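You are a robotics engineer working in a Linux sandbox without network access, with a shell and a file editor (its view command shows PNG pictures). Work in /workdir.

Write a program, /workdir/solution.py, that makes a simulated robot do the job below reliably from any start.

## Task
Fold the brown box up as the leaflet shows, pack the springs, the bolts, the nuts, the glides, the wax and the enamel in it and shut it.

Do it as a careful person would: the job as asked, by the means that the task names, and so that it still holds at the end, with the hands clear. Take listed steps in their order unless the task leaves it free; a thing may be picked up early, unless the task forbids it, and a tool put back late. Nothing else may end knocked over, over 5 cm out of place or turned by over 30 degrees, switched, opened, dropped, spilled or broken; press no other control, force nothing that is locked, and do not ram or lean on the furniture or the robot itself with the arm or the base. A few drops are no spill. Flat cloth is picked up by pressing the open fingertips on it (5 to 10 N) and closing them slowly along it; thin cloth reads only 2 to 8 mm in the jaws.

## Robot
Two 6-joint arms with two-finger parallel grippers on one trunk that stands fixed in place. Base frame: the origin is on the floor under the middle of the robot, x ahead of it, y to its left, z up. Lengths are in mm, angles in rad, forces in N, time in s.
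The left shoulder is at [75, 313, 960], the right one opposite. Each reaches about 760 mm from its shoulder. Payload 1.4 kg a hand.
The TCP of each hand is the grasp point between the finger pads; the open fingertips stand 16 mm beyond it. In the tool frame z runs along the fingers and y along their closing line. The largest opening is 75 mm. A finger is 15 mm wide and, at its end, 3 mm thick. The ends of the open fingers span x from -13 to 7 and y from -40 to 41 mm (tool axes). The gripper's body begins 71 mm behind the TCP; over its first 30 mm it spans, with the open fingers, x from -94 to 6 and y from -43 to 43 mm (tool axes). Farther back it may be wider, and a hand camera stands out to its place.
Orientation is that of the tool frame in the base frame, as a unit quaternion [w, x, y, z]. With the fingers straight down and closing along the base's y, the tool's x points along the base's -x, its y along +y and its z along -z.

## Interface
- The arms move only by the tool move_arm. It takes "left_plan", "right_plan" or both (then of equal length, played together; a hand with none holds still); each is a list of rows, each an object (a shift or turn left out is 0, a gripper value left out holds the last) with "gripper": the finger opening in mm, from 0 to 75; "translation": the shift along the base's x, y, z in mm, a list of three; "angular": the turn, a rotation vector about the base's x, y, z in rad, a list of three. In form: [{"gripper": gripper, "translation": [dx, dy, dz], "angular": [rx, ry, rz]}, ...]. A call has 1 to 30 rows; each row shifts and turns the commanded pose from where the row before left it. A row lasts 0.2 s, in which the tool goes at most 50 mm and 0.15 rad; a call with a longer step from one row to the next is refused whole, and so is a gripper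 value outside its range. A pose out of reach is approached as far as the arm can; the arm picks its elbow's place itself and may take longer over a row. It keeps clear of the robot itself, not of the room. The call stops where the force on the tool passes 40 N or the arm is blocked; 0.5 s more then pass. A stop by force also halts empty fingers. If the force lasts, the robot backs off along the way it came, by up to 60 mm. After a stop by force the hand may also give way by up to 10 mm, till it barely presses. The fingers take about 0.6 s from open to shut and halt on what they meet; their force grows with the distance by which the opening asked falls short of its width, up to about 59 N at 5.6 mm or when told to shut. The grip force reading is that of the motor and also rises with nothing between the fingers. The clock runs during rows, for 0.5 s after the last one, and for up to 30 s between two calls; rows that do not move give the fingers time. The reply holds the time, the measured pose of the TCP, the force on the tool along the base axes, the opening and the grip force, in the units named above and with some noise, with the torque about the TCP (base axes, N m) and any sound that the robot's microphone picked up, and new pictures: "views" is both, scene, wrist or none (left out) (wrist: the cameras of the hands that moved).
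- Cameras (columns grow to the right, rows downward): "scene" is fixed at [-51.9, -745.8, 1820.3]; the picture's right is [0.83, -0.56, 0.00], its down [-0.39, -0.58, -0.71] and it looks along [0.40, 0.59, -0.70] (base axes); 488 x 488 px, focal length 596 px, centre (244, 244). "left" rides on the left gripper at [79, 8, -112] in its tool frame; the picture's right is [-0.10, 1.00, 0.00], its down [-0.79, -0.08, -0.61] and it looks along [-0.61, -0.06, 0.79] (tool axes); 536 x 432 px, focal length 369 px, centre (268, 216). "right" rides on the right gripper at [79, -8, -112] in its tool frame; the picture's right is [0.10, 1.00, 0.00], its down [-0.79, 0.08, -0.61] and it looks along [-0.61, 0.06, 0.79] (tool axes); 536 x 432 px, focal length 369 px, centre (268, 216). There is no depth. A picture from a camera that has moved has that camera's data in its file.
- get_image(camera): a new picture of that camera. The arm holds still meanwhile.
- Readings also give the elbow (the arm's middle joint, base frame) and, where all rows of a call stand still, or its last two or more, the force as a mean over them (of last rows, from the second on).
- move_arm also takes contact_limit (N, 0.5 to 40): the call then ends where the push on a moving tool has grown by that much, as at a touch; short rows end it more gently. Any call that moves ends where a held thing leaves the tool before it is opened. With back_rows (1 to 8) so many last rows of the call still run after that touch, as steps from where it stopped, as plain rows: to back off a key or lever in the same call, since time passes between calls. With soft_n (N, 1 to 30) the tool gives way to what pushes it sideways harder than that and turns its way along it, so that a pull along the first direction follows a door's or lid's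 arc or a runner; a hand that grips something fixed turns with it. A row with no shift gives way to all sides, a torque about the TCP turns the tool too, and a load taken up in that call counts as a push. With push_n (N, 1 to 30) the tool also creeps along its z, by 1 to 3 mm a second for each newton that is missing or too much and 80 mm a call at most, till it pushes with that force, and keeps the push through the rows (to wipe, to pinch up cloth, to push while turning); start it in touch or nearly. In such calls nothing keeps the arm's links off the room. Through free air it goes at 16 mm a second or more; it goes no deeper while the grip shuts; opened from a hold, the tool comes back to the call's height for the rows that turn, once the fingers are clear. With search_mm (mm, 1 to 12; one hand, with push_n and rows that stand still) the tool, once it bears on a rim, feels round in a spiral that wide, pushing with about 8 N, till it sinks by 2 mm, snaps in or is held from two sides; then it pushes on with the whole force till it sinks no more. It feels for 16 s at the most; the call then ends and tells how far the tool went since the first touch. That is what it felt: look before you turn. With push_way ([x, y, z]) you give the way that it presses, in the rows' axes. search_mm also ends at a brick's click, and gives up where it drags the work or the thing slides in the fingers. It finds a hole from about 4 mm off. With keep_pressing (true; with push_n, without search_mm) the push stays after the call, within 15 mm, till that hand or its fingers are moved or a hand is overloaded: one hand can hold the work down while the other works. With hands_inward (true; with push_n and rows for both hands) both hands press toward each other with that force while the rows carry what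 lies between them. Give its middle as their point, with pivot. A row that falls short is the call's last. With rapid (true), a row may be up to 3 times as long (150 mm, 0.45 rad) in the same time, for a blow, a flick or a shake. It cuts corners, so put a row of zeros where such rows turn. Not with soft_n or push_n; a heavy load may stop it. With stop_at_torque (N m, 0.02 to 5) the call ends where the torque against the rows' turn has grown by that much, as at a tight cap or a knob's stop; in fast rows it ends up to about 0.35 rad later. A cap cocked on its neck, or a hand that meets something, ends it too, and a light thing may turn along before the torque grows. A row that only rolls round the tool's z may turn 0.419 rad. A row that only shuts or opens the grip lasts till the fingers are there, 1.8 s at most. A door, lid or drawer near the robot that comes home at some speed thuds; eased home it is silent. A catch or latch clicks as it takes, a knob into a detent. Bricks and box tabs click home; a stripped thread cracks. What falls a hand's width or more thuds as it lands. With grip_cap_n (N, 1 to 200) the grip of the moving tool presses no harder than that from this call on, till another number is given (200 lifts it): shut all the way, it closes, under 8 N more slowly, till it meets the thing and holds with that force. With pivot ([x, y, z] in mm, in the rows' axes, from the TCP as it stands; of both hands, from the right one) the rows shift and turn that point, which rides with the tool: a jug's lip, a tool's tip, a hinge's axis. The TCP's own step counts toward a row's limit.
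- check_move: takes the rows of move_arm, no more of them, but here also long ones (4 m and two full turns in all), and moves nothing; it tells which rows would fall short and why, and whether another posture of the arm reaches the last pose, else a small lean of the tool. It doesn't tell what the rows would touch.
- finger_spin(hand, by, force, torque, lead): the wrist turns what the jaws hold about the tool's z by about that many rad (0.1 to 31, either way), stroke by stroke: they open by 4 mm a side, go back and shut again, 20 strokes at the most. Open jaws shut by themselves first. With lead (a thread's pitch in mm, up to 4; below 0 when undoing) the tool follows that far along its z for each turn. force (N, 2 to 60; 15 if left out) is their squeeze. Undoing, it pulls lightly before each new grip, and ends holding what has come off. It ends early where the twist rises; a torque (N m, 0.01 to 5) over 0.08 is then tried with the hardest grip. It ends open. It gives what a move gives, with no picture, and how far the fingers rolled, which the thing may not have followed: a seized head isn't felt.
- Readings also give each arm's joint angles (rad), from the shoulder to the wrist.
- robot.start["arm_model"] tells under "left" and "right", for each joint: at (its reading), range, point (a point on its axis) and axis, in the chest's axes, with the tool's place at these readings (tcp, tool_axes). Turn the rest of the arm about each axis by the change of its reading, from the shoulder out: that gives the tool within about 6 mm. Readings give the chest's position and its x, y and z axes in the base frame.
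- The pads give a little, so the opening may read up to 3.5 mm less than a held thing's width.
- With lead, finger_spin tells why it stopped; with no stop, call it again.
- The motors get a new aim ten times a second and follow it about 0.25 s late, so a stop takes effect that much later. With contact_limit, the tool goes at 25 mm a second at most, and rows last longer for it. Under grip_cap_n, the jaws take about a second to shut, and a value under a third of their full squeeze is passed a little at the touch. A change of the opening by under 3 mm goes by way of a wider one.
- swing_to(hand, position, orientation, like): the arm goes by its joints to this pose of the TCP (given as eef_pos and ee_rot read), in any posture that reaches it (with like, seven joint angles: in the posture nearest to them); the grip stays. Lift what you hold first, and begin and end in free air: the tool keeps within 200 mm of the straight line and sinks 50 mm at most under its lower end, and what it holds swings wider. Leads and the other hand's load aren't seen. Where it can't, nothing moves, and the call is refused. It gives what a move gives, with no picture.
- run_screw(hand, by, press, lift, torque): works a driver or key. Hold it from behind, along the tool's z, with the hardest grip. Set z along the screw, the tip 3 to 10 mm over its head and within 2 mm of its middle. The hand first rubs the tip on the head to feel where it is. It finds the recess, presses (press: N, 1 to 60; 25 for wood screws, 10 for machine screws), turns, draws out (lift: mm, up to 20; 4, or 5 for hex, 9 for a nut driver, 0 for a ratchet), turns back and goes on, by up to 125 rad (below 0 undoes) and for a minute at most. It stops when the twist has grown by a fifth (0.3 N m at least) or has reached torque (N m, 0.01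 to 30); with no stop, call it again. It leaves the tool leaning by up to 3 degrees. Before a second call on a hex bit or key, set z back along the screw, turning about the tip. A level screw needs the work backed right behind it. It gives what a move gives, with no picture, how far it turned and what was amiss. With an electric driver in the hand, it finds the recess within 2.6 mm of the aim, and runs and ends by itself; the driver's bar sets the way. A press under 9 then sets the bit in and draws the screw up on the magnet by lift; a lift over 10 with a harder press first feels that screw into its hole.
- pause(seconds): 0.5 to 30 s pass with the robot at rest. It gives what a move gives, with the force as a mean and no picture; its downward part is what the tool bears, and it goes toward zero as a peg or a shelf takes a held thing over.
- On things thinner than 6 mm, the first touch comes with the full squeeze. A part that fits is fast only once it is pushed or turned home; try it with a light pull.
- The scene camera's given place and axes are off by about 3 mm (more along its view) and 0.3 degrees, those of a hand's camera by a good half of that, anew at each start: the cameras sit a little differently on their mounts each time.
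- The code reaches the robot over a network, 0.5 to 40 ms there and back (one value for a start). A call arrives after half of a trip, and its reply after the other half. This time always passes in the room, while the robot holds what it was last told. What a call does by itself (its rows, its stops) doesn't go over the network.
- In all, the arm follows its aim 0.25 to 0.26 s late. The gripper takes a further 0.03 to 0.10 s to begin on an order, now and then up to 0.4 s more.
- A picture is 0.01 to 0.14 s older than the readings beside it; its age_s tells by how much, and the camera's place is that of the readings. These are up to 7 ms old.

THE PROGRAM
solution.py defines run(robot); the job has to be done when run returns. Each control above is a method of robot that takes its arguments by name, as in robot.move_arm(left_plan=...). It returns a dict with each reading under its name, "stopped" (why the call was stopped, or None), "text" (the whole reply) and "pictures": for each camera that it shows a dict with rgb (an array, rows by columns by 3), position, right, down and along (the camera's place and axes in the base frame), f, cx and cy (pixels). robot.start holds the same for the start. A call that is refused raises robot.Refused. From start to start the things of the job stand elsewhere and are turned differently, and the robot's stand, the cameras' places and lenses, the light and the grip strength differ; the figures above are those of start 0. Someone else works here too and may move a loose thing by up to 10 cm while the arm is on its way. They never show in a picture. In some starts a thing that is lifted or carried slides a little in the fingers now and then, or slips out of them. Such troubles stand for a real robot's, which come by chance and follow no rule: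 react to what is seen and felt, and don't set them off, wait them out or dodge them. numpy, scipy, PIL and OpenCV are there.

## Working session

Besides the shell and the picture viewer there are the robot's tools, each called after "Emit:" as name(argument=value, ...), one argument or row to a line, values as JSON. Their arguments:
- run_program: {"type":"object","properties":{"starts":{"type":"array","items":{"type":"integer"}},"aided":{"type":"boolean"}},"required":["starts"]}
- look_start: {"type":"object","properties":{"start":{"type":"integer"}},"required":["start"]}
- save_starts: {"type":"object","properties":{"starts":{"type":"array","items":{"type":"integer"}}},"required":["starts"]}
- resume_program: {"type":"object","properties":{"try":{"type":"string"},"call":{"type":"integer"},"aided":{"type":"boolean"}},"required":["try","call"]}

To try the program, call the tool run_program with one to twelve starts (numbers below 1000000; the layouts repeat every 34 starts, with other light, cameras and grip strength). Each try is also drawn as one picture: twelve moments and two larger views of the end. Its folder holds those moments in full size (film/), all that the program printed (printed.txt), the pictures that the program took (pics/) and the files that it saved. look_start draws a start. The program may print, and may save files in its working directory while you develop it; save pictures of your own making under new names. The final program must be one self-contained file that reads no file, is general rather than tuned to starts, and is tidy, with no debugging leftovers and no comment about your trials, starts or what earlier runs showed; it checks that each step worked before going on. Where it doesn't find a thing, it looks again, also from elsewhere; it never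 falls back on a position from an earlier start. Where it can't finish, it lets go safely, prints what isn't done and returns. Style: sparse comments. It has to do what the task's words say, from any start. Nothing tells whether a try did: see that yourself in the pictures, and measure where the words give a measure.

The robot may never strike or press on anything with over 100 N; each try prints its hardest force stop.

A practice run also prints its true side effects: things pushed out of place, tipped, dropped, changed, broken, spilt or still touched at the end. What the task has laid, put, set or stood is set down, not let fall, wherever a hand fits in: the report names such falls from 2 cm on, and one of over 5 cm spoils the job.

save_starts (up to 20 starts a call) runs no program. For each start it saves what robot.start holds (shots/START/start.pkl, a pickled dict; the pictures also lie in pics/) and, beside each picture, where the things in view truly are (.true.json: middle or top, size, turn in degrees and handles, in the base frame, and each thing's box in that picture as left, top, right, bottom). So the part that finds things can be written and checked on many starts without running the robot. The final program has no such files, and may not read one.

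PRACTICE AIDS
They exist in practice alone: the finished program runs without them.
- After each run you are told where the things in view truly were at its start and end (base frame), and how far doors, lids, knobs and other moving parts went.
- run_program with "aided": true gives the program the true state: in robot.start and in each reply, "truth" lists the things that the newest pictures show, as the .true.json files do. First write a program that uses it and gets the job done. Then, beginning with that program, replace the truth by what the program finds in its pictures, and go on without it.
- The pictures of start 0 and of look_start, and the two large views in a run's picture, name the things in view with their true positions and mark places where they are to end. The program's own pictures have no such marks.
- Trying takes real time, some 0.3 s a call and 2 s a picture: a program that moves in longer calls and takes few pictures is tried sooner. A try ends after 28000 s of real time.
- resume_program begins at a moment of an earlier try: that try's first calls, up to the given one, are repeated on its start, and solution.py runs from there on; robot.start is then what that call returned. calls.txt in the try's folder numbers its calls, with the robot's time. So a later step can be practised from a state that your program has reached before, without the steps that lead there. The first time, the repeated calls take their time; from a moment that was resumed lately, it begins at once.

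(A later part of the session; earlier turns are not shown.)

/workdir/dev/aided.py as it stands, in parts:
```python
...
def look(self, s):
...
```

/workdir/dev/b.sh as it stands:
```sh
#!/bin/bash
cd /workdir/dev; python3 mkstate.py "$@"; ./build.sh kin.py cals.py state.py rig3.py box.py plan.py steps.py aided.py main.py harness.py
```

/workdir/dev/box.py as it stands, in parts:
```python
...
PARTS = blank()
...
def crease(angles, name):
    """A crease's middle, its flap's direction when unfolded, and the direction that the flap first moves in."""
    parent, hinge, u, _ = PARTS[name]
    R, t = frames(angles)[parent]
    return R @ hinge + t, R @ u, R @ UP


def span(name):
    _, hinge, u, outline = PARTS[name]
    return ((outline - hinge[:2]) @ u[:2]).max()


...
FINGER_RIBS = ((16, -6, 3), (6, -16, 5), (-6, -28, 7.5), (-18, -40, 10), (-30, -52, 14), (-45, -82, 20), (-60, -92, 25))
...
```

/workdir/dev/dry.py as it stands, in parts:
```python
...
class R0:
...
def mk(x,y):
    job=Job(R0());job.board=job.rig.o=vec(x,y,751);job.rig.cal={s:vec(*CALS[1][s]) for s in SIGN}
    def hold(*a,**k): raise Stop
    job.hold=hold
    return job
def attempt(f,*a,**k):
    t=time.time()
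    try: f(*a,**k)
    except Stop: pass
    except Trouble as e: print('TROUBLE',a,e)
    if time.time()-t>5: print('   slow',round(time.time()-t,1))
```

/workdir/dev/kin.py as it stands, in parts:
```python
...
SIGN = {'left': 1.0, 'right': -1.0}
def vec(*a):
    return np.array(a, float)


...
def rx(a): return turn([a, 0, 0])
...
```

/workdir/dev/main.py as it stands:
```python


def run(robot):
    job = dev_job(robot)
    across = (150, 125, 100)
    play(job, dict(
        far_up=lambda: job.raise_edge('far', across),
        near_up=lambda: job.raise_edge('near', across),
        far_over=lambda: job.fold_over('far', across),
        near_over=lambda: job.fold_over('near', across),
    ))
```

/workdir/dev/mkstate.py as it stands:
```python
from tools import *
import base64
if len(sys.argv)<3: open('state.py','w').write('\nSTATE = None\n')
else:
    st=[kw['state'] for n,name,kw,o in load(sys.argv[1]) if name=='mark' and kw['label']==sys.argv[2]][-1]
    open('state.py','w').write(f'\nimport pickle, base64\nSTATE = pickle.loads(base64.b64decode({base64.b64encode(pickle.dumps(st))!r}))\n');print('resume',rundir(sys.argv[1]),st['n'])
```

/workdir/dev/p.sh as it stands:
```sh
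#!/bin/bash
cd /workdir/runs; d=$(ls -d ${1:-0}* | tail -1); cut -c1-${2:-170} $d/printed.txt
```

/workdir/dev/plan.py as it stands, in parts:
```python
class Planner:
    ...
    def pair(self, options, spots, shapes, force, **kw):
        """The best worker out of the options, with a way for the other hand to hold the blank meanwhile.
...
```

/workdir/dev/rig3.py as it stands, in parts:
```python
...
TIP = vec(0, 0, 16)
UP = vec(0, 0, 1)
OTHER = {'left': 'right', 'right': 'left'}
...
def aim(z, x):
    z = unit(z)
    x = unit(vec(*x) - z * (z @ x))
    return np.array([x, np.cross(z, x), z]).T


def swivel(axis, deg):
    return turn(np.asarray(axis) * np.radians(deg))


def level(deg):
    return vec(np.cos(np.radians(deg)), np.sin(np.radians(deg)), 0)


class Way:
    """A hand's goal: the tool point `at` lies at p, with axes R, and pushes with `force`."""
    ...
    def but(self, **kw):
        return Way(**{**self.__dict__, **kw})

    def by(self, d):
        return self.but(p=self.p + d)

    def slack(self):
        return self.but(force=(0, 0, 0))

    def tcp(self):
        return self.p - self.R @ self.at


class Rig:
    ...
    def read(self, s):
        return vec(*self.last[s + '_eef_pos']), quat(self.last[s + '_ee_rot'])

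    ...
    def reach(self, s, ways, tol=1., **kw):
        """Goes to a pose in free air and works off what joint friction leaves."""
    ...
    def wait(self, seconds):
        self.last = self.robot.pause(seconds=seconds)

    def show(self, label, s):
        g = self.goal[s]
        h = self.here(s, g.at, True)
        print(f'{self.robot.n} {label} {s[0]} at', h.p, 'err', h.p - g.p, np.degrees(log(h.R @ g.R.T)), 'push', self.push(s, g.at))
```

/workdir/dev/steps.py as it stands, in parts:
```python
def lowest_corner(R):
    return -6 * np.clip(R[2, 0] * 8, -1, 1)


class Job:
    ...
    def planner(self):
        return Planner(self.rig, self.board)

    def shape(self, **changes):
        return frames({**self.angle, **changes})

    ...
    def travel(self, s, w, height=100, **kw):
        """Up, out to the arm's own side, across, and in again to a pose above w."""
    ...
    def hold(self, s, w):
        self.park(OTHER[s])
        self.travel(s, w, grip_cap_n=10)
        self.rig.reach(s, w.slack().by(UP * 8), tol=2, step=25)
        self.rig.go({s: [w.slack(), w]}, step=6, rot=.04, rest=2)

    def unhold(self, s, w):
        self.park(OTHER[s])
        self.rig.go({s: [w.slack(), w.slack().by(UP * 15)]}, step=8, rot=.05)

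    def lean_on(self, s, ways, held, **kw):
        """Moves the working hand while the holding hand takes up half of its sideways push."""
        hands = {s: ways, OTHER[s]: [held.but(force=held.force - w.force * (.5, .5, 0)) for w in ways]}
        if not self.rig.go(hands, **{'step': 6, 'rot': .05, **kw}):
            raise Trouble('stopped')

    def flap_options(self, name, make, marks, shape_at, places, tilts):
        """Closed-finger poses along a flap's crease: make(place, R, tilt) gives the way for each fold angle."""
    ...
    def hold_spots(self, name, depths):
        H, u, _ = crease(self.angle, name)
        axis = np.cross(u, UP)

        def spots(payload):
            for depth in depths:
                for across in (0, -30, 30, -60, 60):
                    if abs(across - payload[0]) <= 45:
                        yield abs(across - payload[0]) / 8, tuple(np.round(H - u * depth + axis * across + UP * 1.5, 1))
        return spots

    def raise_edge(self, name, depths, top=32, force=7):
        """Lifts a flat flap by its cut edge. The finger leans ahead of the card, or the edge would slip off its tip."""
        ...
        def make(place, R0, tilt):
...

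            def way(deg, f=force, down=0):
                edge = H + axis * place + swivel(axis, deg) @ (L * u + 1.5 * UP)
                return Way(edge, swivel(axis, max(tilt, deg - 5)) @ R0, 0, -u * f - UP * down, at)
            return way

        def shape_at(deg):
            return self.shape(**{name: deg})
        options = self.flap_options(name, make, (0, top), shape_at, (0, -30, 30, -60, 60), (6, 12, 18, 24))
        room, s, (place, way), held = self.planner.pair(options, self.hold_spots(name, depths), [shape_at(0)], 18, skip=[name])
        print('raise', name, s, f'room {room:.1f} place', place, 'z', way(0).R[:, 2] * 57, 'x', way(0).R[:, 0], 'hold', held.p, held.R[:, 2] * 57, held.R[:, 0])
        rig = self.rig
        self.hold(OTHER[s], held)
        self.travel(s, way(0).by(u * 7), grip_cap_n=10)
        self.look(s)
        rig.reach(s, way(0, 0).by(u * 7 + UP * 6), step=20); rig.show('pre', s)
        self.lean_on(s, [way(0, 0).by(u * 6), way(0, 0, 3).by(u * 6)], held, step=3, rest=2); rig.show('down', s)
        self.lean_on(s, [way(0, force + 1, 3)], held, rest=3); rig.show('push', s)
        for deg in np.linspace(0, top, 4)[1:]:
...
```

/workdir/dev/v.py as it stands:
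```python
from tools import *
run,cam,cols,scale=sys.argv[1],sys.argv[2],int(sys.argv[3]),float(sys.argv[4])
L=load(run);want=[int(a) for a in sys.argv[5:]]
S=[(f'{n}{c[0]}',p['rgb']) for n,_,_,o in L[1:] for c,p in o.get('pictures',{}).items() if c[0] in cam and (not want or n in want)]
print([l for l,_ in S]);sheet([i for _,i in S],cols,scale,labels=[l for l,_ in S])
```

```bash
cd /workdir/dev
cat >> box.py <<'EOF'


def finger_skin():
    z, back, thick = np.array(FINGER_RIBS[::-1], float).T
    return np.array([(x, y, h) for h in np.arange(16, -50, -2.) for x in np.linspace(np.interp(h, z, back), 6, 5) for y in (0, np.interp(h, z, thick))])


SKIN = finger_skin()


def within(outline, P):
    edge = np.roll(outline, -1, 0) - outline
    side = edge[:, 0] * (P[:, 1, None] - outline[:, 1]) - edge[:, 1] * (P[:, 0, None] - outline[:, 0])
    return (side >= 0).all(1) | (side <= 0).all(1)


def touching(placed, name, spot, R, force, face=1):
    """The way in which a closed hand, its tip over a spot of the flat blank, bears on that panel's outer (1) or inner (-1) face."""
    Q, t = placed[name]
    skin = np.r_[SKIN, SKIN * (1, -1, 1)]
    P = (skin - TIP) @ R.T @ Q + (*spot, 0)
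    k = np.argmax(np.where(within(PARTS[name][3], P), P[:, 2] * face, -1e3))
    return Way(Q @ (*P[k, :2], 1.5 - 1.5 * face) + t, R, 0, Q[:, 2] * face * force, skin[k])
EOF
cat >> steps.py <<'EOF'

    def fold_ear(self, name, final=150):
        side, hinge, u, _ = PARTS[name]
        m, n, start = np.sign(hinge[0]), u[1], self.angle[name]
        spot = (m * 124, hinge[1] + n * 49)
        shapes = {}

        def shape_at(deg):
            if deg not in shapes:
                shapes[deg] = self.shape(**{name: deg})
            return shapes[deg]

        def options():
            for s in SIGN:
                for yaw in range(0, 360, 30):
                    for tilt, toward in [(0, 0)] + [(t, b) for t in (15, 30) for b in (45, 90, 135, 180)]:
                        lead = level(toward) * (-m, -n, 0)
                        R = swivel(np.cross(lead, UP), tilt) @ aim(-UP, level(yaw))

                        def way(deg, f=1, R=R):
                            return touching(shape_at(deg), name, spot, R, f * (deg - start) / 100)
                        path = [(way(deg), shape_at(deg)) for deg in (final, 90, start)]
                        high = (2 * path[0][0].p[2] + path[1][0].p[2]) / 3 - 22
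                        yield high / 4 + tilt / 20, s, path, way
        spots = [(0, (x, -n * y, 3)) for x in (0, -m * 40) for y in (0, 40)]
        room, s, way, held = self.planner.pair(options(), lambda _: spots, [shape_at(90), shape_at(final)], 18, skip=[name], clear_of_tip=0)
        print('ear', name, s, f'room {room:.1f} z', way(0).R[:, 2] * 57, 'x', way(0).R[:, 0], 'contact', way(90).p[2], way(final).p[2], 'hold', held.p, held.R[:, 2] * 57, held.R[:, 0])
        rig = self.rig
        self.hold(OTHER[s], held)
        out = -shape_at(start)[name][0][:, 2]
        self.travel(s, way(start).by(out * 9), grip_cap_n=10)
        self.look(s)
        rig.reach(s, way(start).by(out * 9), step=20, tol=2); rig.show('pre', s)
        for a, b in ((start, 60), (60, 100), (100, 130), (130, final)):
            self.lean_on(s, [way(deg) for deg in np.linspace(a, b, 5)[1:]], held, rest=2); rig.show(b, s)
            self.look(s)
        rig.wait(15)
        self.look(s)
        self.lean_on(s, [way(deg, max(0, deg - 90) / 60) for deg in np.linspace(final - 10, 70, 8)] + [way(70, 0).by(UP * 50)], held, step=10)
        self.look(s)
        self.unhold(OTHER[s], held)
EOF
python3 - <<'EOF'
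s=open('/workdir/dev/main.py').read()
s=s.replace("    ))","""        ear1=lambda: job.fold_ear('far front ear'),
        ear2=lambda: job.fold_ear('near back ear'),
    ))""")
open('/workdir/dev/main.py','w').write(s)
EOF
cat dry.py d1.py; ./b.sh 027 near_over
```

```text
# plans only: python3 dry.py X Y
import sys,time,pickle
src=open('/workdir/solution.py').read();exec(src)
np.set_printoptions(precision=1,suppress=True,linewidth=200)
class Stop(Exception): pass
class R0:
    start=pickle.load(open('/workdir/shots/1/start.pkl','rb'));n=0
def mk(x,y):
    job=Job(R0());job.board=job.rig.o=vec(x,y,751);job.rig.cal={s:vec(*CALS[1][s]) for s in SIGN}
    def hold(*a,**k): raise Stop
    job.hold=hold
    return job
def attempt(f,*a,**k):
    t=time.time()
    try: f(*a,**k)
    except Stop: pass
    except Trouble as e: print('TROUBLE',a,e)
    if time.time()-t>5: print('   slow',round(time.time()-t,1))
exec(open('dry.py').read())
for x,y in ((410,52),(360,102),(510,20),(510,170),(360,170)):
    print(x,y);job=mk(x,y);A=(150,125,100)
    attempt(job.raise_edge,'far',A);job.angle['far']=18
    attempt(job.raise_edge,'near',A);job.angle['near']=18
    attempt(job.fold_over,'far',A);job.angle['far']=88
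    attempt(job.fold_over,'near',A)
resume /workdir/runs/027_start1 81
```

Emit:
resume_program(
  try="027_start1",
  call=81,
  aided=true,
)

```text
start 1: the program ran to its end; ended at 408 s after 44 calls; force stops 0; side effects: none; picture: runs/028_start1/film.png
truly, at the start (base frame, mm): brown box middle [410.0, 52.0, 752.0], turned -180.0 degrees; springs middle [481.0, 409.0, 758.0], turned 53.0 degrees; brown box inside top [410.0, 50.0, 754.0], turned -180.0 degrees; bolts middle [496.0, 303.0, 761.0], turned -168.0 degrees; nuts middle [306.0, 376.0, 760.0], turned -105.0 degrees; glides middle [439.0, -501.0, 750.0], turned 39.0 degrees; wax middle [327.0, -497.0, 749.0], turned 58.0 degrees; enamel middle [229.0, -350.0, 756.0], turned 42.0 degrees; brown box right side middle [282.0, 52.0, 752.0], turned to 0.0 degrees (shut 90.0, open 0.0); brown box right front ear middle [282.0, 174.0, 752.0], turned to -0.0 degrees (shut 90.0, open 0.0); brown box right back ear middle [282.0, -71.0, 752.0], turned to 0.0 degrees (shut 90.0, open 0.0); brown box front wall middle [410.0, 175.0, 752.0], turned to -0.0 degrees (shut 90.0, open 0.0); brown box lid flap middle [410.0, -303.0, 752.0], turned to 0.0 degrees (shut 90.0, open 0.0); brown box wall top middle [410.0, 205.0, 752.0], turned to 0.0 degrees (shut 90.0, open 0.0); brown box inner wall middle [410.0, 234.0, 752.0], turned to 0.0 degrees (shut 90.0, open 0.0); packing board middle [410.0, -30.0, 745.0], turned -90.0 degrees
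truly, at the end (base frame, mm): brown box middle [414.0, 53.0, 752.0], turned -180.0 degrees; springs middle [481.0, 409.0, 758.0], turned 53.0 degrees; brown box inside top [414.0, 51.0, 754.0], turned -180.0 degrees; bolts middle [496.0, 303.0, 761.0], turned -168.0 degrees; nuts middle [306.0, 376.0, 760.0], turned -105.0 degrees; glides middle [439.0, -501.0, 750.0], turned 39.0 degrees; wax middle [327.0, -497.0, 749.0], turned 58.0 degrees; enamel middle [229.0, -350.0, 756.0], turned 42.0 degrees; brown box front wall middle [413.0, 176.0, 753.0], turned to 0.0 degrees (shut 90.0, open 0.0); brown box left front ear middle [496.0, 145.0, 787.0], turned to 92.5 degrees (shut 90.0, open 0.0); brown box right side middle [306.0, 53.0, 779.0], turned to 77.9 degrees (shut 90.0, open 0.0); brown box wall top middle [413.0, 206.0, 753.0], turned to -0.0 degrees (shut 90.0, open 0.0); brown box left side middle [524.0, 53.0, 778.0], turned to 70.3 degrees (shut 90.0, open 0.0); packing board middle [410.0, -30.0, 745.0], turned -90.0 degrees; brown box inner wall middle [413.0, 235.0, 753.0], turned to -0.0 degrees (shut 90.0, open 0.0); brown box right back ear middle [335.0, -39.0, 785.0], turned to 93.1 degrees (shut 90.0, open 0.0)
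truly, parts that move: brown box right side turns from 90 (shut) to 0 (open) degrees: 0 at the start, 0 to 143.6 on the way, 77.9 at the end; brown box right front ear turns from 90 (shut) to 0 (open) degrees: -0 at the start, -20.5 to -0 on the way, -8.3 at the end; brown box right back ear turns from 90 (shut) to 0 (open) degrees: 0 at the start, -20.5 to 155.3 on the way, 93.1 at the end; brown box front wall turns from 90 (shut) to 0 (open) degrees: -0 at the start, -0 to -0 on the way, 0 at the end; brown box lid flap turns from 90 (shut) to 0 (open) degrees: 0 at the start, 0 to 0 on the way, 0 at the end; brown box wall top turns from 90 (shut) to 0 (open) degrees: 0 at the start, 0 to 0 on the way, -0 at the end; brown box inner wall turns from 90 (shut) to 0 (open) degrees: 0 at the start, 0 to 0 on the way, -0 at the end; brown box left front ear turns from 90 (shut) to 0 (open) degrees: -0 at the start, -3.7 to 154.5 on the way, 92.5 at the end
ear far front ear left room 15.0 z [ -0.  -14.8 -55.1] x [-0.  -1.   0.3] contact 33.46631665578093 30.288082202691356 hold [-40.  -0.   3.] [ 14.4   3.4 -55.1] [ 0.1 -1.  -0. ]
87 look [413.0, 53.0, 752.0] -180.0 0 {}
88 pre l at [121.7 141.6  41.9] err [ 1.  -0.6 -2.4] [-0.2 -0.2  0.4] push [-0.6  1.1  1.3]
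89 60 l at [ 66.7 116.5  29.1] err [ 2.3 -2.5 -2.3] [-0.3 -0.7 -0.1] push [-1.2  2.1  3.9]
90 look [414.0, 53.0, 752.0] -180.0 0 {'far': 83.4, 'far front ear': 59.0}
91 100 l at [56.7 84.5 27.8] err [-1.2 -2.1 -3.2] [-0.4 -0.1 -0.4] push [-0.6  1.9  3.8]
92 look [414.0, 53.0, 752.0] -180.0 0 {'far': 79.5, 'far front ear': 100.1}
93 130 l at [70.4 58.4 33.1] err [ 3.5 -3.5  0.3] [-0.6 -0.6 -0.1] push [0.2 0.8 1.6]
94 look [414.0, 53.0, 752.0] -180.0 0 {'far': 75.0, 'far front ear': 132.4}
95 150 l at [84.5 45.6 30.9] err [ 5.9 -2.8  0.6] [-0.4 -1.4  0.1] push [-0.3  1.   1.8]
96 look [414.0, 53.0, 752.0] -180.0 0 {'far': 70.3, 'far front ear': 153.3}
98 look [414.0, 53.0, 752.0] -180.0 0 {'far front ear': 154.5}
100 look [414.0, 53.0, 752.0] -180.0 0 {'far front ear': 92.6}
== checkpoint ear1 102
ear near back ear right room 15.0 z [  0.   28.5 -49.4] x [-0.9  0.4  0.2] contact 30.474482071963138 26.459792904622432 hold [ 0. 40.  3.] [  0.   0. -57.] [-0.9  0.5  0. ]
108 look [414.0, 53.0, 752.0] -180.0 0 {}
111 pre r at [-124.2 -150.1   33.3] err [-1.   0.6  0.4] [ 0.2 -0.  -0.3] push [-0.  -1.3  1.5]
112 60 r at [ -60.5 -121.8   24.5] err [-3.9  0.2 -2.3] [-0.1  0.5 -0. ] push [ 0.8 -2.3  3.8]
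113 look [414.0, 53.0, 752.0] -180.0 0 {'near back ear': 57.3}
114 100 r at [-62.8 -85.2  31. ] err [-4.9  1.5  0.3] [ 0.1  0.5 -0.2] push [ 0.5 -2.   3.2]
115 look [414.0, 53.0, 752.0] -180.0 0 {'near': 83.5, 'near back ear': 101.9}
116 130 r at [-73.3 -61.8  29.8] err [-7.5  0.8 -1.5] [ 0.1  0.8 -0. ] push [ 0.2 -3.   3.8]
117 look [414.0, 53.0, 752.0] -180.0 0 {'near': 80.1, 'near back ear': 134.4}
118 150 r at [-87.8 -53.7  25.1] err [-8.6  0.5 -1.3] [0.1 1.1 0.2] push [ 0.2 -3.3  4.1]
119 look [414.0, 53.0, 752.0] -180.0 0 {'near': 77.9, 'near back ear': 155.3}
121 look [414.0, 53.0, 752.0] -180.0 0 {}
123 look [414.0, 53.0, 752.0] -180.0 0 {'near back ear': 93.1}
== checkpoint ear2 125
```

```bash
cd /workdir; dev/p.sh 0 190
```

```text
ear far front ear left room 15.0 z [ -0.  -14.8 -55.1] x [-0.  -1.   0.3] contact 33.46631665578093 30.288082202691356 hold [-40.  -0.   3.] [ 14.4   3.4 -55.1] [ 0.1 -1.  -0. ]
87 look [413.0, 53.0, 752.0] -180.0 0 {}
88 pre l at [121.7 141.6  41.9] err [ 1.  -0.6 -2.4] [-0.2 -0.2  0.4] push [-0.6  1.1  1.3]
89 60 l at [ 66.7 116.5  29.1] err [ 2.3 -2.5 -2.3] [-0.3 -0.7 -0.1] push [-1.2  2.1  3.9]
90 look [414.0, 53.0, 752.0] -180.0 0 {'far': 83.4, 'far front ear': 59.0}
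91 100 l at [56.7 84.5 27.8] err [-1.2 -2.1 -3.2] [-0.4 -0.1 -0.4] push [-0.6  1.9  3.8]
92 look [414.0, 53.0, 752.0] -180.0 0 {'far': 79.5, 'far front ear': 100.1}
93 130 l at [70.4 58.4 33.1] err [ 3.5 -3.5  0.3] [-0.6 -0.6 -0.1] push [0.2 0.8 1.6]
94 look [414.0, 53.0, 752.0] -180.0 0 {'far': 75.0, 'far front ear': 132.4}
95 150 l at [84.5 45.6 30.9] err [ 5.9 -2.8  0.6] [-0.4 -1.4  0.1] push [-0.3  1.   1.8]
96 look [414.0, 53.0, 752.0] -180.0 0 {'far': 70.3, 'far front ear': 153.3}
98 look [414.0, 53.0, 752.0] -180.0 0 {'far front ear': 154.5}
100 look [414.0, 53.0, 752.0] -180.0 0 {'far front ear': 92.6}
== checkpoint ear1 102
ear near back ear right room 15.0 z [  0.   28.5 -49.4] x [-0.9  0.4  0.2] contact 30.474482071963138 26.459792904622432 hold [ 0. 40.  3.] [  0.   0. -57.] [-0.9  0.5  0. ]
108 look [414.0, 53.0, 752.0] -180.0 0 {}
111 pre r at [-124.2 -150.1   33.3] err [-1.   0.6  0.4] [ 0.2 -0.  -0.3] push [-0.  -1.3  1.5]
112 60 r at [ -60.5 -121.8   24.5] err [-3.9  0.2 -2.3] [-0.1  0.5 -0. ] push [ 0.8 -2.3  3.8]
113 look [414.0, 53.0, 752.0] -180.0 0 {'near back ear': 57.3}
114 100 r at [-62.8 -85.2  31. ] err [-4.9  1.5  0.3] [ 0.1  0.5 -0.2] push [ 0.5 -2.   3.2]
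115 look [414.0, 53.0, 752.0] -180.0 0 {'near': 83.5, 'near back ear': 101.9}
116 130 r at [-73.3 -61.8  29.8] err [-7.5  0.8 -1.5] [ 0.1  0.8 -0. ] push [ 0.2 -3.   3.8]
117 look [414.0, 53.0, 752.0] -180.0 0 {'near': 80.1, 'near back ear': 134.4}
118 150 r at [-87.8 -53.7  25.1] err [-8.6  0.5 -1.3] [0.1 1.1 0.2] push [ 0.2 -3.3  4.1]
119 look [414.0, 53.0, 752.0] -180.0 0 {'near': 77.9, 'near back ear': 155.3}
121 look [414.0, 53.0, 752.0] -180.0 0 {}
123 look [414.0, 53.0, 752.0] -180.0 0 {'near back ear': 93.1}
== checkpoint ear2 125
```

```bash
cd /workdir/dev
python3 - <<'EOF'
s=open('steps.py').read()
s=s.replace("""        spot = (m * 124, hinge[1] + n * 49)
""","")
s=s.replace("""                            return touching(shape_at(deg), name, spot, R, f * (deg - start) / 100)""","""                            spot = m * np.interp(deg, (90, final), (130, 113)), hinge[1] + n * 49
                            return touching(shape_at(deg), name, spot, R, f * (deg - start) / 100)""")
s=s.replace("high = (2 * path[0][0].p[2] + path[1][0].p[2]) / 3 - 22","high = (2 * path[0][0].p[2] + path[1][0].p[2]) / 3 - 18")
s=s.replace("""        for a, b in ((start, 60), (60, 100), (100, 130), (130, final)):
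            self.lean_on(s, [way(deg) for deg in np.linspace(a, b, 5)[1:]], held, rest=2); rig.show(b, s)
            self.look(s)
        rig.wait(15)
""","""        self.lean_on(s, [way(deg) for deg in np.linspace(start, final, 13)[1:]], held, rest=2); rig.show('over', s)
        rig.wait(12)
""")
s=s.replace("""[way(deg, max(0, deg - 90) / 60) for deg in np.linspace(final - 10, 70, 8)] + [way(70, 0).by(UP * 50)]""","""[way(deg, max(0, deg - 90) / 60) for deg in np.linspace(final - 10, 70, 8)] + [way(70, 0).by(UP * 50)]""")
s=s.replace("def fold_ear(self, name, final=150):","def fold_ear(self, name, final=142):")
s=s.replace("""        H, u, _ = crease(self.angle, name)
        axis, L = np.cross(u, UP), span(name)

        def make(place, R0, tilt):
            at =""","""        H, u, _ = crease(self.angle, name)
        axis, L = np.cross(u, UP), span(name)
        if name == 'inner':
            H, L = H - u * 3.4, L + 3.4

        def make(place, R0, tilt):
            at =""")
s=s.replace("""        options = self.flap_options(name, make, (0, top), shape_at, (0, -30, 30, -60, 60), (6, 12, 18, 24))""","""        options = self.flap_options(name, make, (0, top), shape_at, (0, -25, 25) if name == 'inner' else (0, -30, 30, -60, 60), (6, 12, 18, 24))""")
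s+='''
    def roll_front(self):
        """Pushes the raised inner wall up and over the ears; the outer finger takes the front wall along, and the jaws shut on both."""
        rig = self.rig
        front, bend = self.angle['front'], self.angle['top'] + self.angle['inner']
        Y = vec(0, 1, 0)
        # front wall, both top creases, the leading tip's place on the inner wall, tilt, opening, push (y, z)
        marks = np.array([(front, bend, 36, 10, 0, -3, 0), (front, max(bend, 45), 36, 15, 0, -4, 0), (max(front, 15), max(bend, 62), 34, 25, 0, -4, 1), (35, 72, 32, 28, 24, -4, 0),
                          (55, 80, 30, 28, 46, -4, -1), (75, 85, 30, 28, 46, -4, -3), (90, 90, 30, 28, 46, -5, -5), (90, 115, 27, 22, 40, -5, -5),
                          (90, 140, 24, 12, 28, -5, -4), (90, 165, 24, 3, 16, -5, -2), (90, 180, 24, 0, 8, -5, 0)], float)

        def shape_at(k):
            a, b = [np.interp(k, range(len(marks)), marks[:, i]) for i in (0, 1)]
            return self.shape(front=a, top=b / 2, inner=b / 2)

        def make(place, R0):
            face = -np.sign(R0[1, 1])

            def way(k):
                _, _, r, tilt, grip, fy, fz = [np.interp(k, range(len(marks)), c) for c in marks.T]
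                R, (Q, t) = rx(-np.radians(tilt)) @ R0, shape_at(k)['inner']
                grip = 4 * round(grip / 4)
                if np.degrees(np.arctan2(Q[2, 1], Q[1, 1])) % 360 < 102 - tilt:
                    edge = Q @ (place, 206.3, 0) + t
                    depth = min(50 - r, edge[2] - 4)
                    return Way(edge, R, grip, (0, fy, fz), (lowest_corner(R0), face * (grip / 2 + 3 + .21 * depth), 16 - depth))
                return Way(Q @ (place, 156.3 + r, -1.5) + t, R, grip, (0, fy, fz), (lowest_corner(R0), face * (grip / 2 + 1.5), 14.5))
            return way

        def options():
            for s in SIGN:
                for place in (0, -25, 25):
                    for facing in (1, -1):
                        for lean in (0, -12, 12, -24, 24):
                            way = make(place, swivel(Y, lean) @ aim(-UP, (facing, 0, 0)))
                            yield abs(lean) / 6 + abs(place) / 10, s, [(way(k), shape_at(k)) for k in (0, 3, 6, 10)], way
        spots = [(0, (x, y, 3)) for x in (0, -30, 30) for y in (-45, -20)]
        room, s, way, held = self.planner.pair(options(), lambda _: spots, [shape_at(6)], 20, skip=['inner', 'top', 'front'])
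        print('front', s, f'room {room:.1f} z', way(0).R[:, 2] * 57, 'x', way(0).R[:, 0], way(0).p, 'hold', held.p, held.R[:, 2] * 57, held.R[:, 0])
        self.hold(OTHER[s], held)
        self.travel(s, way(0).by(Y * 9), grip_cap_n=30)
        self.look(s)
        rig.reach(s, way(0).slack().by(Y * 9), step=20, tol=1.5); rig.show('pre', s)
        for k in range(1, len(marks)):
            self.lean_on(s, [way(k - 1 + d) for d in (.25, .5, .75, 1)], held, step=4, rest=2); rig.show(k, s)
            self.look(s)
        end = way(k)
        end = end.but(p=end.tcp(), at=(0, 0, 0))
        self.lean_on(s, [end.but(grip=0)], held, rest=8); rig.show('shut', s)
        self.look(s)
        self.lean_on(s, [end.slack().but(grip=30)], held, rest=4)
        self.lean_on(s, [end.slack().but(grip=30).by(UP * 60)], held, step=15)
        self.look(s)
        self.unhold(OTHER[s], held)
'''
open('steps.py','w').write(s)
s=open('main.py').read()
s=s.replace("    ))","""        ear3=lambda: job.fold_ear('near front ear'),
        ear4=lambda: job.fold_ear('far back ear'),
        inner_up=lambda: job.raise_edge('inner', (200, 175), top=48),
        front=job.roll_front,
    ))""")
open('main.py','w').write(s)
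EOF
./b.sh 027 near_over
cat > d1.py <<'EOF'
exec(open('dry.py').read())
for x,y in ((410,52),):
    print(x,y);job=mk(x,y);job.angle.update({k:88 for k in PARTS if k.endswith('ear') or k in('near','far')})
    attempt(job.raise_edge,'inner',(200,175),top=48);job.angle.update(top=11,inner=11)
    attempt(job.roll_front)
EOF
python3 d1.py
```

```text
resume /workdir/runs/027_start1 81
410 52
raise inner left room 14.9 place 0 z [  0.    6.  -56.7] x [-1.  0.  0.] hold [  0.  -43.7   3. ] [ 20.1  17.7 -50.3] [-0.9  0.1 -0.3]
front left room 15.0 z [  0.   -9.9 -56.1] x [-1.  0.  0.] [  0.  203.1  20.1] hold [-30. -45.   3.] [ 10.6  10.2 -55.1] [-1.   0.  -0.2]
```

Emit:
resume_program(
  try="027_start1",
  call=81,
  aided=true,
)

```text
start 1: the program ran to its end; ended at 618 s after 122 calls; force stops 0; side effects: none; picture: runs/029_start1/film.png
truly, at the start (base frame, mm): brown box middle [410.0, 52.0, 752.0], turned -180.0 degrees; springs middle [481.0, 409.0, 758.0], turned 53.0 degrees; brown box inside top [410.0, 50.0, 754.0], turned -180.0 degrees; bolts middle [496.0, 303.0, 761.0], turned -168.0 degrees; nuts middle [306.0, 376.0, 760.0], turned -105.0 degrees; glides middle [439.0, -501.0, 750.0], turned 39.0 degrees; wax middle [327.0, -497.0, 749.0], turned 58.0 degrees; enamel middle [229.0, -350.0, 756.0], turned 42.0 degrees; brown box right side middle [282.0, 52.0, 752.0], turned to 0.0 degrees (shut 90.0, open 0.0); brown box right front ear middle [282.0, 174.0, 752.0], turned to -0.0 degrees (shut 90.0, open 0.0); brown box right back ear middle [282.0, -71.0, 752.0], turned to 0.0 degrees (shut 90.0, open 0.0); brown box front wall middle [410.0, 175.0, 752.0], turned to -0.0 degrees (shut 90.0, open 0.0); brown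 box lid flap middle [410.0, -303.0, 752.0], turned to 0.0 degrees (shut 90.0, open 0.0); brown box wall top middle [410.0, 205.0, 752.0], turned to 0.0 degrees (shut 90.0, open 0.0); brown box inner wall middle [410.0, 234.0, 752.0], turned to 0.0 degrees (shut 90.0, open 0.0); packing board middle [410.0, -30.0, 745.0], turned -90.0 degrees
truly, at the end (base frame, mm): brown box middle [415.0, 55.0, 752.0], turned -180.0 degrees; brown box inside top [415.0, 53.0, 754.0], turned -180.0 degrees; bolts middle [496.0, 303.0, 761.0], turned -168.0 degrees; glides middle [439.0, -501.0, 750.0], turned 39.0 degrees; wax middle [327.0, -497.0, 749.0], turned 58.0 degrees; packing board middle [411.0, -30.0, 745.0], turned -90.0 degrees; brown box right back ear middle [338.0, -39.0, 784.0], turned to 89.3 degrees (shut 90.0, open 0.0); brown box back wall middle [416.0, -69.0, 753.0], turned to 0.1 degrees (shut 90.0, open 0.0); brown box right side middle [308.0, 54.0, 779.0], turned to 78.7 degrees (shut 90.0, open 0.0); brown box left back ear middle [495.0, -39.0, 785.0], turned to 88.2 degrees (shut 90.0, open 0.0); brown box left side middle [523.0, 55.0, 778.0], turned to 75.8 degrees (shut 90.0, open 0.0); brown box right front ear middle [337.0, 148.0, 784.0], turned to 88.8 degrees (shut 90.0, open 0.0); brown box front wall middle [414.0, 177.0, 758.0], turned to 12.1 degrees (shut 90.0, open 0.0); brown box left front ear middle [494.0, 149.0, 785.0], turned to 87.9 degrees (shut 90.0, open 0.0); brown box lid middle [416.0, -187.0, 753.0], turned to -0.1 degrees (shut 90.0, open 0.0); brown box inner wall middle [414.0, 198.0, 796.0], turned to 1.7 degrees (shut 90.0, open 0.0)
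truly, parts that move: brown box right side turns from 90 (shut) to 0 (open) degrees: 0 at the start, 0 to 85.5 on the way, 78.7 at the end; brown box right front ear turns from 90 (shut) to 0 (open) degrees: -0 at the start, -8.4 to 148.7 on the way, 88.8 at the end; brown box right back ear turns from 90 (shut) to 0 (open) degrees: 0 at the start, -8.4 to 149.7 on the way, 89.3 at the end; brown box front wall turns from 90 (shut) to 0 (open) degrees: -0 at the start, -0 to 19.7 on the way, 12.1 at the end; brown box lid flap turns from 90 (shut) to 0 (open) degrees: 0 at the start, 0 to 0 on the way, 0 at the end; brown box wall top turns from 90 (shut) to 0 (open) degrees: 0 at the start, 0 to 145.1 on the way, 84.5 at the end; brown box inner wall turns from 90 (shut) to 0 (open) degrees: 0 at the start, -0.9 to 14.5 on the way, 1.7 at the end; brown box left side turns from 90 (shut) to 0 (open) degrees: 80.5 at the start, 75.8 to 80.6 on the way, 75.8 at the end
-0.8 -8.7  1.4]
163 48 l at [  1.4 190.6  45.2] err [1.4 3.1 3. ] [ 2.1  0.5 -1.1] push [-0.1 -7.1 -2.8]
166 look [414.0, 53.0, 752.0] -180.0 0 {'top': 4.4, 'inner': -0.9}
== checkpoint inner_up 168
front left room 15.0 z [  0.   -9.9 -56.1] x [-1.  0.  0.] [-25.  206.3   3.3] hold [-30. -45.   3.] [ 14.6   2.2 -55.1] [-0.7  0.7 -0.1]
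173 look [414.0, 53.0, 752.0] -180.0 0 {}
176 pre l at [-24.2 216.1   1.7] err [ 0.8  0.8 -1.6] [ 0.  -0.2 -0.1] push [0.  0.3 2.1]
177 1 l at [-24.4 202.9  31.8] err [ 0.6 10.7 -6.6] [ 3.8  0.3 -0.6] push [ 0.9 -6.4  7.3]
178 look [414.0, 53.0, 752.0] -180.0 0 {'front': 2.3, 'top': 10.3, 'inner': 4.1}
179 2 l at [-24.1 161.1  73. ] err [ 0.9 -4.1  4.4] [-0.8  0.4 -0.2] push [ 0.6 -4.  -1.1]
180 look [414.0, 53.0, 752.0] -180.0 0 {'front': 6.3, 'top': 63.2, 'inner': 12.8}
181 3 l at [-25.2 133.1  68.4] err [-0.2 -2.5 -1.5] [-0.5  0.4 -0.4] push [ 0.5 -1.5  3. ]
182 look [414.0, 53.0, 752.0] -180.0 0 {'front': 19.7, 'top': 77.0}
183 4 l at [-26.6 102.9  71.9] err [-1.6 -4.2 -3.3] [-1.   0.4 -0.2] push [0.3 1.2 4.3]
184 look [414.0, 53.0, 752.0] -180.0 0 {'front': 14.3, 'top': 75.2, 'inner': 5.9}
185 5 l at [-27.4  82.   63.9] err [-2.4  2.2 -8.1] [ 0.8  0.4 -0.2] push [ 0.1 -0.5  3.1]
186 look [415.0, 53.0, 752.0] -180.0 0 {'front': 19.0, 'top': 108.1, 'inner': 8.6}
187 6 l at [-27.4  67.9  51.2] err [ -2.4   6.4 -11.3] [ 2.6  0.2 -0.3] push [ 0.4 -2.   3.3]
188 look [415.0, 53.0, 752.0] -180.0 0 {'front': 15.4, 'top': 137.3, 'inner': 7.9, 'near front ear': 97.7, 'far front ear': 96.8}
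189 7 l at [-26.6  61.1  45.9] err [-1.6 -3.7 -3.7] [-0.8  0.4 -0.2] push [ 0.5 -0.4  1.2]
190 look [415.0, 53.0, 752.0] -180.0 0 {'front': 13.7, 'top': 143.5, 'near front ear': 102.9, 'far front ear': 101.6}
191 8 l at [-25.2  62.6  38.1] err [-0.2 -9.6 -2.4] [-2.3  0.2 -0. ] push [ 0.8 -0.1  2.8]
192 look [415.0, 54.0, 752.0] -180.0 0 {'top': 145.1, 'near front ear': 104.8, 'far front ear': 103.3}
193 9 l at [-19.5  61.6  31.6] err [  5.5 -18.8  -1.5] [-4.4 -0.7  0.5] push [0.1 0.6 3.7]
194 look [415.0, 54.0, 752.0] -180.0 0 {'front': 12.2, 'top': 84.6, 'inner': 1.7, 'near front ear': 88.8, 'far front ear': 87.9}
195 10 l at [-19.5  65.2  28.2] err [  5.5 -21.3  -2.5] [-5.  -0.6  0.7] push [0.4 1.  5.9]
196 look [415.0, 54.0, 752.0] -180.0 0 {}
197 shut l at [-19.4  73.   42.1] err [  5.6 -19.   -3.1] [-4.6 -0.7  0.7] push [0.3 0.8 5.8]
198 look [415.0, 54.0, 752.0] -180.0 0 {}
201 look [415.0, 54.0, 752.0] -180.0 0 {}
== checkpoint front 203
```

```bash
cd /workdir; dev/p.sh 0 190 | head -32
```

```text
ear far front ear left room 15.0 z [ -0.  -14.8 -55.1] x [-0.  -1.   0.3] contact 39.37876404668185 20.385629574163957 hold [-40.  -0.   3.] [ 14.4   3.4 -55.1] [ 0.1 -1.  -0. ]
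88 look [413.0, 53.0, 752.0] -180.0 0 {}
89 pre l at [123.8 140.7  43.4] err [ 3.1 -0.  -1.4] [-0.3 -0.2  0.3] push [-0.2  0.4  0.4]
90 over l at [74.5 50.1 19.5] err [ 3.3 -3.2 -0.9] [-0.7 -1.  -0.1] push [-0.2  1.6  2.5]
92 look [413.0, 53.0, 752.0] -180.0 0 {'far': 79.3, 'far front ear': 147.3}
94 look [414.0, 53.0, 752.0] -180.0 0 {'far front ear': 87.9}
== checkpoint ear1 96
ear near back ear right room 15.0 z [  0.   14.8 -55.1] x [-0.5  0.8  0.2] contact 35.39003974459109 16.68527836660013 hold [ 0. 40.  3.] [ -2.6 -14.5 -55.1] [-0.9  0.5 -0.1]
103 look [413.0, 53.0, 752.0] -180.0 0 {'far': 76.1}
105 pre r at [-126.3 -150.9   36.1] err [-2.7 -0.6 -2.5] [-0.1  0.2 -0.3] push [ 0.3 -3.   6.6]
107 over r at [-79.5 -54.7  14.1] err [-7.8  1.4 -2.6] [0.5 0.9 0.1] push [ 0.2 -3.3  5.8]
109 look [413.0, 53.0, 752.0] -180.0 0 {'near': 82.0, 'near back ear': 149.7}
111 look [413.0, 53.0, 752.0] -180.0 0 {'near': 80.5, 'near back ear': 89.5}
== checkpoint ear2 113
ear near front ear left room 15.0 z [ 10.4 -10.4 -55.1] x [-0.5 -0.9  0.1] contact 38.74976755947728 18.436762798879073 hold [ 0. -0.  3.] [  2.6  14.5 -55.1] [-0.7 -0.7 -0.2]
121 look [413.0, 53.0, 752.0] -180.0 0 {}
124 pre l at [-125.7  149.4   38.7] err [ 1.2 -0.4  0.1] [-0.1  0.3  0.1] push [0.  0.4 0.8]
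126 over l at [-79.8  55.1  14.1] err [-6.8 -0.9 -4.3] [-0.5  1.3 -0.5] push [-1.5  4.4  9.1]
128 look [413.0, 53.0, 752.0] -180.0 0 {'near': 79.4, 'near front ear': 148.7}
130 look [414.0, 53.0, 752.0] -180.0 0 {'near': 78.7, 'near front ear': 88.8}
== checkpoint ear3 132
ear far back ear right room 15.0 z [ 20.2  20.2 -49.4] x [-0.8  0.5 -0.1] contact 41.511953762332595 23.05537225097315 hold [-40.  40.   3.] [ 12.3  -8.1 -55.1] [-1.  -0.2 -0.2]
139 look [414.0, 53.0, 752.0] -180.0 0 {}
140 pre r at [ 118.2 -152.4   33.3] err [-3.9 -0.2 -3.1] [-0.1  0.3  0.1] push [-0.6 -1.2  2.1]
142 over r at [ 80.6 -55.3  25.1] err [3.4 3.6 2. ] [ 0.5 -0.8 -0.2] push [ 0.  -0.6  1.6]
144 look [413.0, 53.0, 752.0] -180.0 0 {'far back ear': 147.9}
146 look [413.0, 53.0, 752.0] -180.0 0 {'far back ear': 88.3}
== checkpoint ear4 148
raise inner left room 12.7 place 0 z [ 11.9   5.8 -55.4] x [-1.   0.  -0.2] hold [  0.  -43.7   3. ] [  8.4  34.1 -44.9] [-0.7 -0.5 -0.5]
154 look [414.0, 53.0, 752.0] -180.0 0 {}
158 pre l at [  1.3 212.3   8.9] err [ 1.3 -1.  -0.1] [-0.1 -0.  -0.1] push [-0.   0.1  0.1]
159 down l at [ -0.3 212.4   0.7] err [-0.3  0.1 -2.3] [-0.1  0.1 -0.1] push [-0.7 -0.3  1.8]
```

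```bash
cd /workdir; dev/p.sh 0 190 | sed -n 33,38p; cd dev; python3 v.py 029 l 4 .6 166 178 180 188
```

```text
160 push l at [  1.1 205.    1.5] err [ 1.1 -1.3 -1.5] [ 0.2  0.  -0.6] push [-0.4 -8.3 -0.7]
161 16 l at [ -0.6 204.6  13.1] err [-0.6  0.8 -4.5] [ 0.6  0.2 -0.6] push [-1.2 -8.6  7.3]
162 32 l at [ -1.2 200.2  29.4] err [-1.2  2.8 -1.7] [ 1.3  0.3 -0.8] push [-0.8 -8.7  1.4]
163 48 l at [  1.4 190.6  45.2] err [1.4 3.1 3. ] [ 2.1  0.5 -1.1] push [-0.1 -7.1 -2.8]
166 look [414.0, 53.0, 752.0] -180.0 0 {'top': 4.4, 'inner': -0.9}
== checkpoint inner_up 168
['166l', '178l', '180l', '188l']
```

View /workdir/pics/m.png

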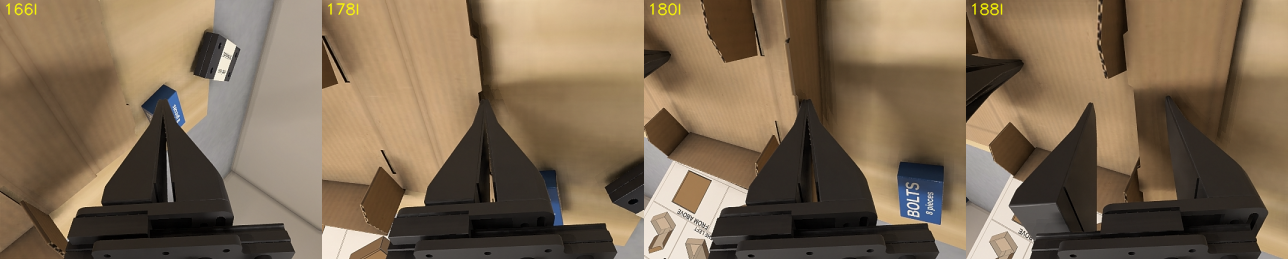

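```bash
cd /workdir/dev
python3 - <<'EOF'
s=open('steps.py').read()
s=s.replace("""        if name == 'inner':
            H, L = H - u * 3.4, L + 3.4
""","""        ahead = -5
        if name == 'front':
            L, ahead = 109.5, 2
""")
s=s.replace("swivel(axis, max(tilt, deg - 5)) @ R0","swivel(axis, max(tilt, deg + ahead)) @ R0")
s=s.replace("(0, -25, 25) if name == 'inner' else","(0, -25, 25) if name == 'front' else")
s=s.replace("""[shape_at(0)], 18, skip=[name])
        print('raise'""","""[shape_at(0)], 18, skip=[name, 'top', 'inner'])
        print('raise'""")
s=s.replace("""(front, max(bend, 45), 36, 15, 0, -4, 0), (max(front, 15), max(bend, 62), 34, 25, 0, -4, 1), (35, 72, 32, 28, 24, -4, 0),
                          (55, 80, 30, 28, 46, -4, -1), (75, 85, 30, 28, 46, -4, -3), (90, 90, 30, 28, 46, -5, -5),""","""(max(front, 30), bend + 10, 34, 20, 0, -3, 1), (max(front, 55), bend + 12, 32, 26, 0, -3, 1),
                          (80, bend + 12, 30, 28, 0, -3, 0), (90, max(bend, 25), 30, 28, 24, -5, -2), (90, max(bend, 55), 30, 28, 46, -4, -4), (90, 90, 30, 28, 46, -3, -5),""")
s=s.replace("return self.shape(front=a, top=b / 2, inner=b / 2)","return self.shape(front=a, top=min(b * .8, 90), inner=b - min(b * .8, 90))")
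s=s.replace("for k in (0, 3, 6, 10)], way","for k in (0, 3, 6, 10)], way")
open('steps.py','w').write(s)
s=open('main.py').read()
s=s.replace("job.raise_edge('inner', (200, 175), top=48)","job.raise_edge('front', (140, 115), top=32, force=6)")
open('main.py','w').write(s)
EOF
./b.sh 029 ear4
```

```text
resume /workdir/runs/029_start1 148
```

Emit:
resume_program(
  try="029_start1",
  call=148,
  aided=true,
)

```text
start 1: the program crashed; ended at 596 s after 42 calls; force stops 1, the hardest at 41 N; side effects: spares box is still touched; spares box inner is still touched; picture: runs/030_start1/film.png
truly, at the start (base frame, mm): brown box middle [410.0, 52.0, 752.0], turned -180.0 degrees; springs middle [481.0, 409.0, 758.0], turned 53.0 degrees; brown box inside top [410.0, 50.0, 754.0], turned -180.0 degrees; bolts middle [496.0, 303.0, 761.0], turned -168.0 degrees; nuts middle [306.0, 376.0, 760.0], turned -105.0 degrees; glides middle [439.0, -501.0, 750.0], turned 39.0 degrees; wax middle [327.0, -497.0, 749.0], turned 58.0 degrees; enamel middle [229.0, -350.0, 756.0], turned 42.0 degrees; brown box right side middle [282.0, 52.0, 752.0], turned to 0.0 degrees (shut 90.0, open 0.0); brown box right front ear middle [282.0, 174.0, 752.0], turned to -0.0 degrees (shut 90.0, open 0.0); brown box right back ear middle [282.0, -71.0, 752.0], turned to 0.0 degrees (shut 90.0, open 0.0); brown box front wall middle [410.0, 175.0, 752.0], turned to -0.0 degrees (shut 90.0, open 0.0); brown box lid flap middle [410.0, -303.0, 752.0], turned to 0.0 degrees (shut 90.0, open 0.0); brown box wall top middle [410.0, 205.0, 752.0], turned to 0.0 degrees (shut 90.0, open 0.0); brown box inner wall middle [410.0, 234.0, 752.0], turned to 0.0 degrees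 (shut 90.0, open 0.0); packing board middle [410.0, -30.0, 745.0], turned -90.0 degrees
truly, at the end (base frame, mm): brown box middle [414.0, 53.0, 752.0], turned -180.0 degrees; springs middle [481.0, 409.0, 758.0], turned 53.0 degrees; brown box inside top [414.0, 51.0, 754.0], turned -180.0 degrees; bolts middle [496.0, 303.0, 761.0], turned -168.0 degrees; nuts middle [306.0, 376.0, 760.0], turned -105.0 degrees; glides middle [439.0, -501.0, 750.0], turned 39.0 degrees; wax middle [327.0, -497.0, 749.0], turned 58.0 degrees; brown box inner wall middle [414.0, 147.0, 805.0], turned to 0.8 degrees (shut 90.0, open 0.0); brown box wall top middle [414.0, 175.0, 798.0], turned to 108.2 degrees (shut 90.0, open 0.0); packing board middle [411.0, -30.0, 745.0], turned -90.0 degrees; brown box right back ear middle [341.0, -41.0, 780.0], turned to 88.8 degrees (shut 90.0, open 0.0); brown box front wall middle [414.0, 164.0, 775.0], turned to 56.6 degrees (shut 90.0, open 0.0); brown box back wall middle [415.0, -70.0, 752.0], turned to 0.1 degrees (shut 90.0, open 0.0); brown box right side middle [311.0, 52.0, 779.0], turned to 87.1 degrees (shut 90.0, open 0.0); brown box left back ear middle [489.0, -41.0, 781.0], turned to 87.7 degrees (shut 90.0, open 0.0); brown box left side middle [518.0, 53.0, 779.0], turned to 86.2 degrees (shut 90.0, open 0.0)
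truly, parts that move: brown box right side turns from 90 (shut) to 0 (open) degrees: 0 at the start, 0 to 87.1 on the way, 87.1 at the end; brown box right front ear turns from 90 (shut) to 0 (open) degrees: -0 at the start, -8.4 to 148.6 on the way, 104.5 at the end; brown box right back ear turns from 90 (shut) to 0 (open) degrees: 0 at the start, -8.4 to 149 on the way, 88.8 at the end; brown box front wall turns from 90 (shut) to 0 (open) degrees: -0 at the start, -0 to 67.3 on the way, 56.6 at the end; brown box lid flap turns from 90 (shut) to 0 (open) degrees: 0 at the start, 0 to 0 on the way, 0 at the end; brown box wall top turns from 90 (shut) to 0 (open) degrees: 0 at the start, -1.1 to 108.4 on the way, 108.2 at the end; brown box inner wall turns from 90 (shut) to 0 (open) degrees: 0 at the start, -0.7 to 12.4 on the way, 0.8 at the end; brown box left side turns from 90 (shut) to 0 (open) degrees: 80.5 at the start, 75.7 to 86.2 on the way, 86.2 at the end
 [ 14.6   2.2 -55.1] [-0.7  0.7 -0.1]
174 look [414.0, 53.0, 752.0] -180.0 0 {}
177 pre l at [-24.1 215.1   6.6] err [ 0.9 -0.  -0.4] [-0.1 -0.2  0. ] push [-0.1  0.2  0.4]
178 1 l at [-23.7 197.6  57.2] err [ 1.3  9.5 -4.7] [ 3.2 -0.1 -0.8] push [ 0.5 -5.6  4.4]
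179 look [414.0, 53.0, 752.0] -180.0 0 {'front': 15.9, 'top': 7.6, 'inner': 6.9}
180 2 l at [-25.3 150.4  95.5] err [-0.3 -1.8 -0.4] [-0.2  0.3 -0.1] push [ 0.3 -1.6  3. ]
181 look [414.0, 53.0, 752.0] -180.0 0 {'front': 24.8, 'top': 52.7, 'inner': 12.2}
182 3 l at [-25.6 104.7  89.8] err [-0.6 -4.  -0.9] [-0.9  0.1 -0.2] push [0.1 0.1 3.5]
183 look [414.0, 53.0, 752.0] -180.0 0 {'front': 50.2, 'top': 60.9, 'inner': 10.4}
184 4 l at [-26.3  75.4  88.8] err [-1.3 -8.6 -0.7] [-2.3  0.4 -0.2] push [0.3 1.5 3.3]
185 look [414.0, 53.0, 752.0] -180.0 0 {'front': 67.3, 'top': 62.7, 'inner': 9.1}
186 5 l at [-25.6  64.4  80.9] err [-0.6 -4.3  1.6] [-1.7  0.4  0.5] push [-0.  -2.  -3.9]
187 look [414.0, 53.0, 752.0] -180.0 0 {'front': 55.2, 'top': 91.2, 'inner': 6.9, 'far front ear': 88.9}
188 6 l at [-27.5  59.5  72.2] err [-2.5 -0.3 12.4] [-1.4  1.6  0.6] push [  0.3 -11.1 -16.8]
189 look [414.0, 53.0, 752.0] -180.0 0 {'front': 56.4, 'top': 108.4, 'inner': 0.6, 'near': 87.1, 'near front ear': 103.0, 'far front ear': 105.2}
  STOP stopped in row 2 (left hand): the force on the tool passed its limit at 41 N (the readings are from after the stop); the commanded pose is now the measured one []
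Traceback (most recent call last):
  File "solution.py", line 878, in run
    _run(_Logged(robot))
    ~~~~^^^^^^^^^^^^^^^^
  File "solution.py", line 805, in run
    play(job, dict(
    ~~~~^^^^^^^^^^^
  File "solution.py", line 796, in play
    steps[name]()
    ~~~~~~~~~~~^^
  File "solution.py", line 750, in roll_front
    self.lean_on(s, [way(k - 1 + d) for d in (.25, .5, .75, 1)], held, step=4, rest=2); rig.show(k, s)
    ~~~~~~~~~~~~^^^^^^^^^^^^^^^^^^^^^^^^^^^^^^^^^^^^^^^^^^^^^^^^^^^^^^^^^^^^^^^^^^^^^^
  File "solution.py", line 565, in lean_on
    raise Trouble('stopped')
<run_path>.Trouble: stopped
```

```bash
cd /workdir; dev/p.sh 0 190 | head -12; cd dev; python3 v.py 030 lr 4 .6 166 179 181 183 185 187 189
```

```text
raise front left room 15.0 place 0 z [  0.    6.  -56.7] x [-1.  0.  0.] hold [  0.  -43.7   3. ] [  6.4  26.  -50.3] [-0.7 -0.6 -0.4]
155 look [413.0, 53.0, 752.0] -180.0 0 {'far': 75.7}
158 pre l at [  1.1 213.4   7.8] err [ 1.1  0.6 -1.2] [ 0.  -0.2 -0.2] push [-0.1 -0.2  1.8]
159 down l at [ -1.3 212.5   0.7] err [-1.3  0.7 -2.3] [ 0.2 -0.  -0.2] push [ 0.1 -0.4  0.7]
160 push l at [  1.5 204.7   1.8] err [ 1.5 -1.1 -1.2] [ 0.2  0.1 -0.3] push [ 0.2 -7.2 -1.8]
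161 11 l at [ -0.6 202.9  20.6] err [-0.6 -0.7 -2.6] [ 0.3  0.3 -0.8] push [ 0.1 -6.7  2.7]
162 21 l at [ -0.6 196.   40.3] err [-0.6 -1.7 -2.5] [-0.2  0.3 -0.4] push [ 0.2 -6.3  1.6]
163 32 l at [ -0.1 185.2  58.9] err [-0.1 -3.2 -1.9] [-0.3  0.4 -0.2] push [ 0.2 -5.1 -0.7]
166 look [414.0, 53.0, 752.0] -180.0 0 {'front': 4.6, 'top': -1.1, 'inner': -0.7}
== checkpoint inner_up 168
front left room 15.0 z [  0.   -9.9 -56.1] x [-1.  0.  0.] [-25.  206.1   7.1] hold [-30. -45.   3.] [ 14.6   2.2 -55.1] [-0.7  0.7 -0.1]
174 look [414.0, 53.0, 752.0] -180.0 0 {}
['166l', '179l', '181l', '183l', '185l', '187l', '189l']
```

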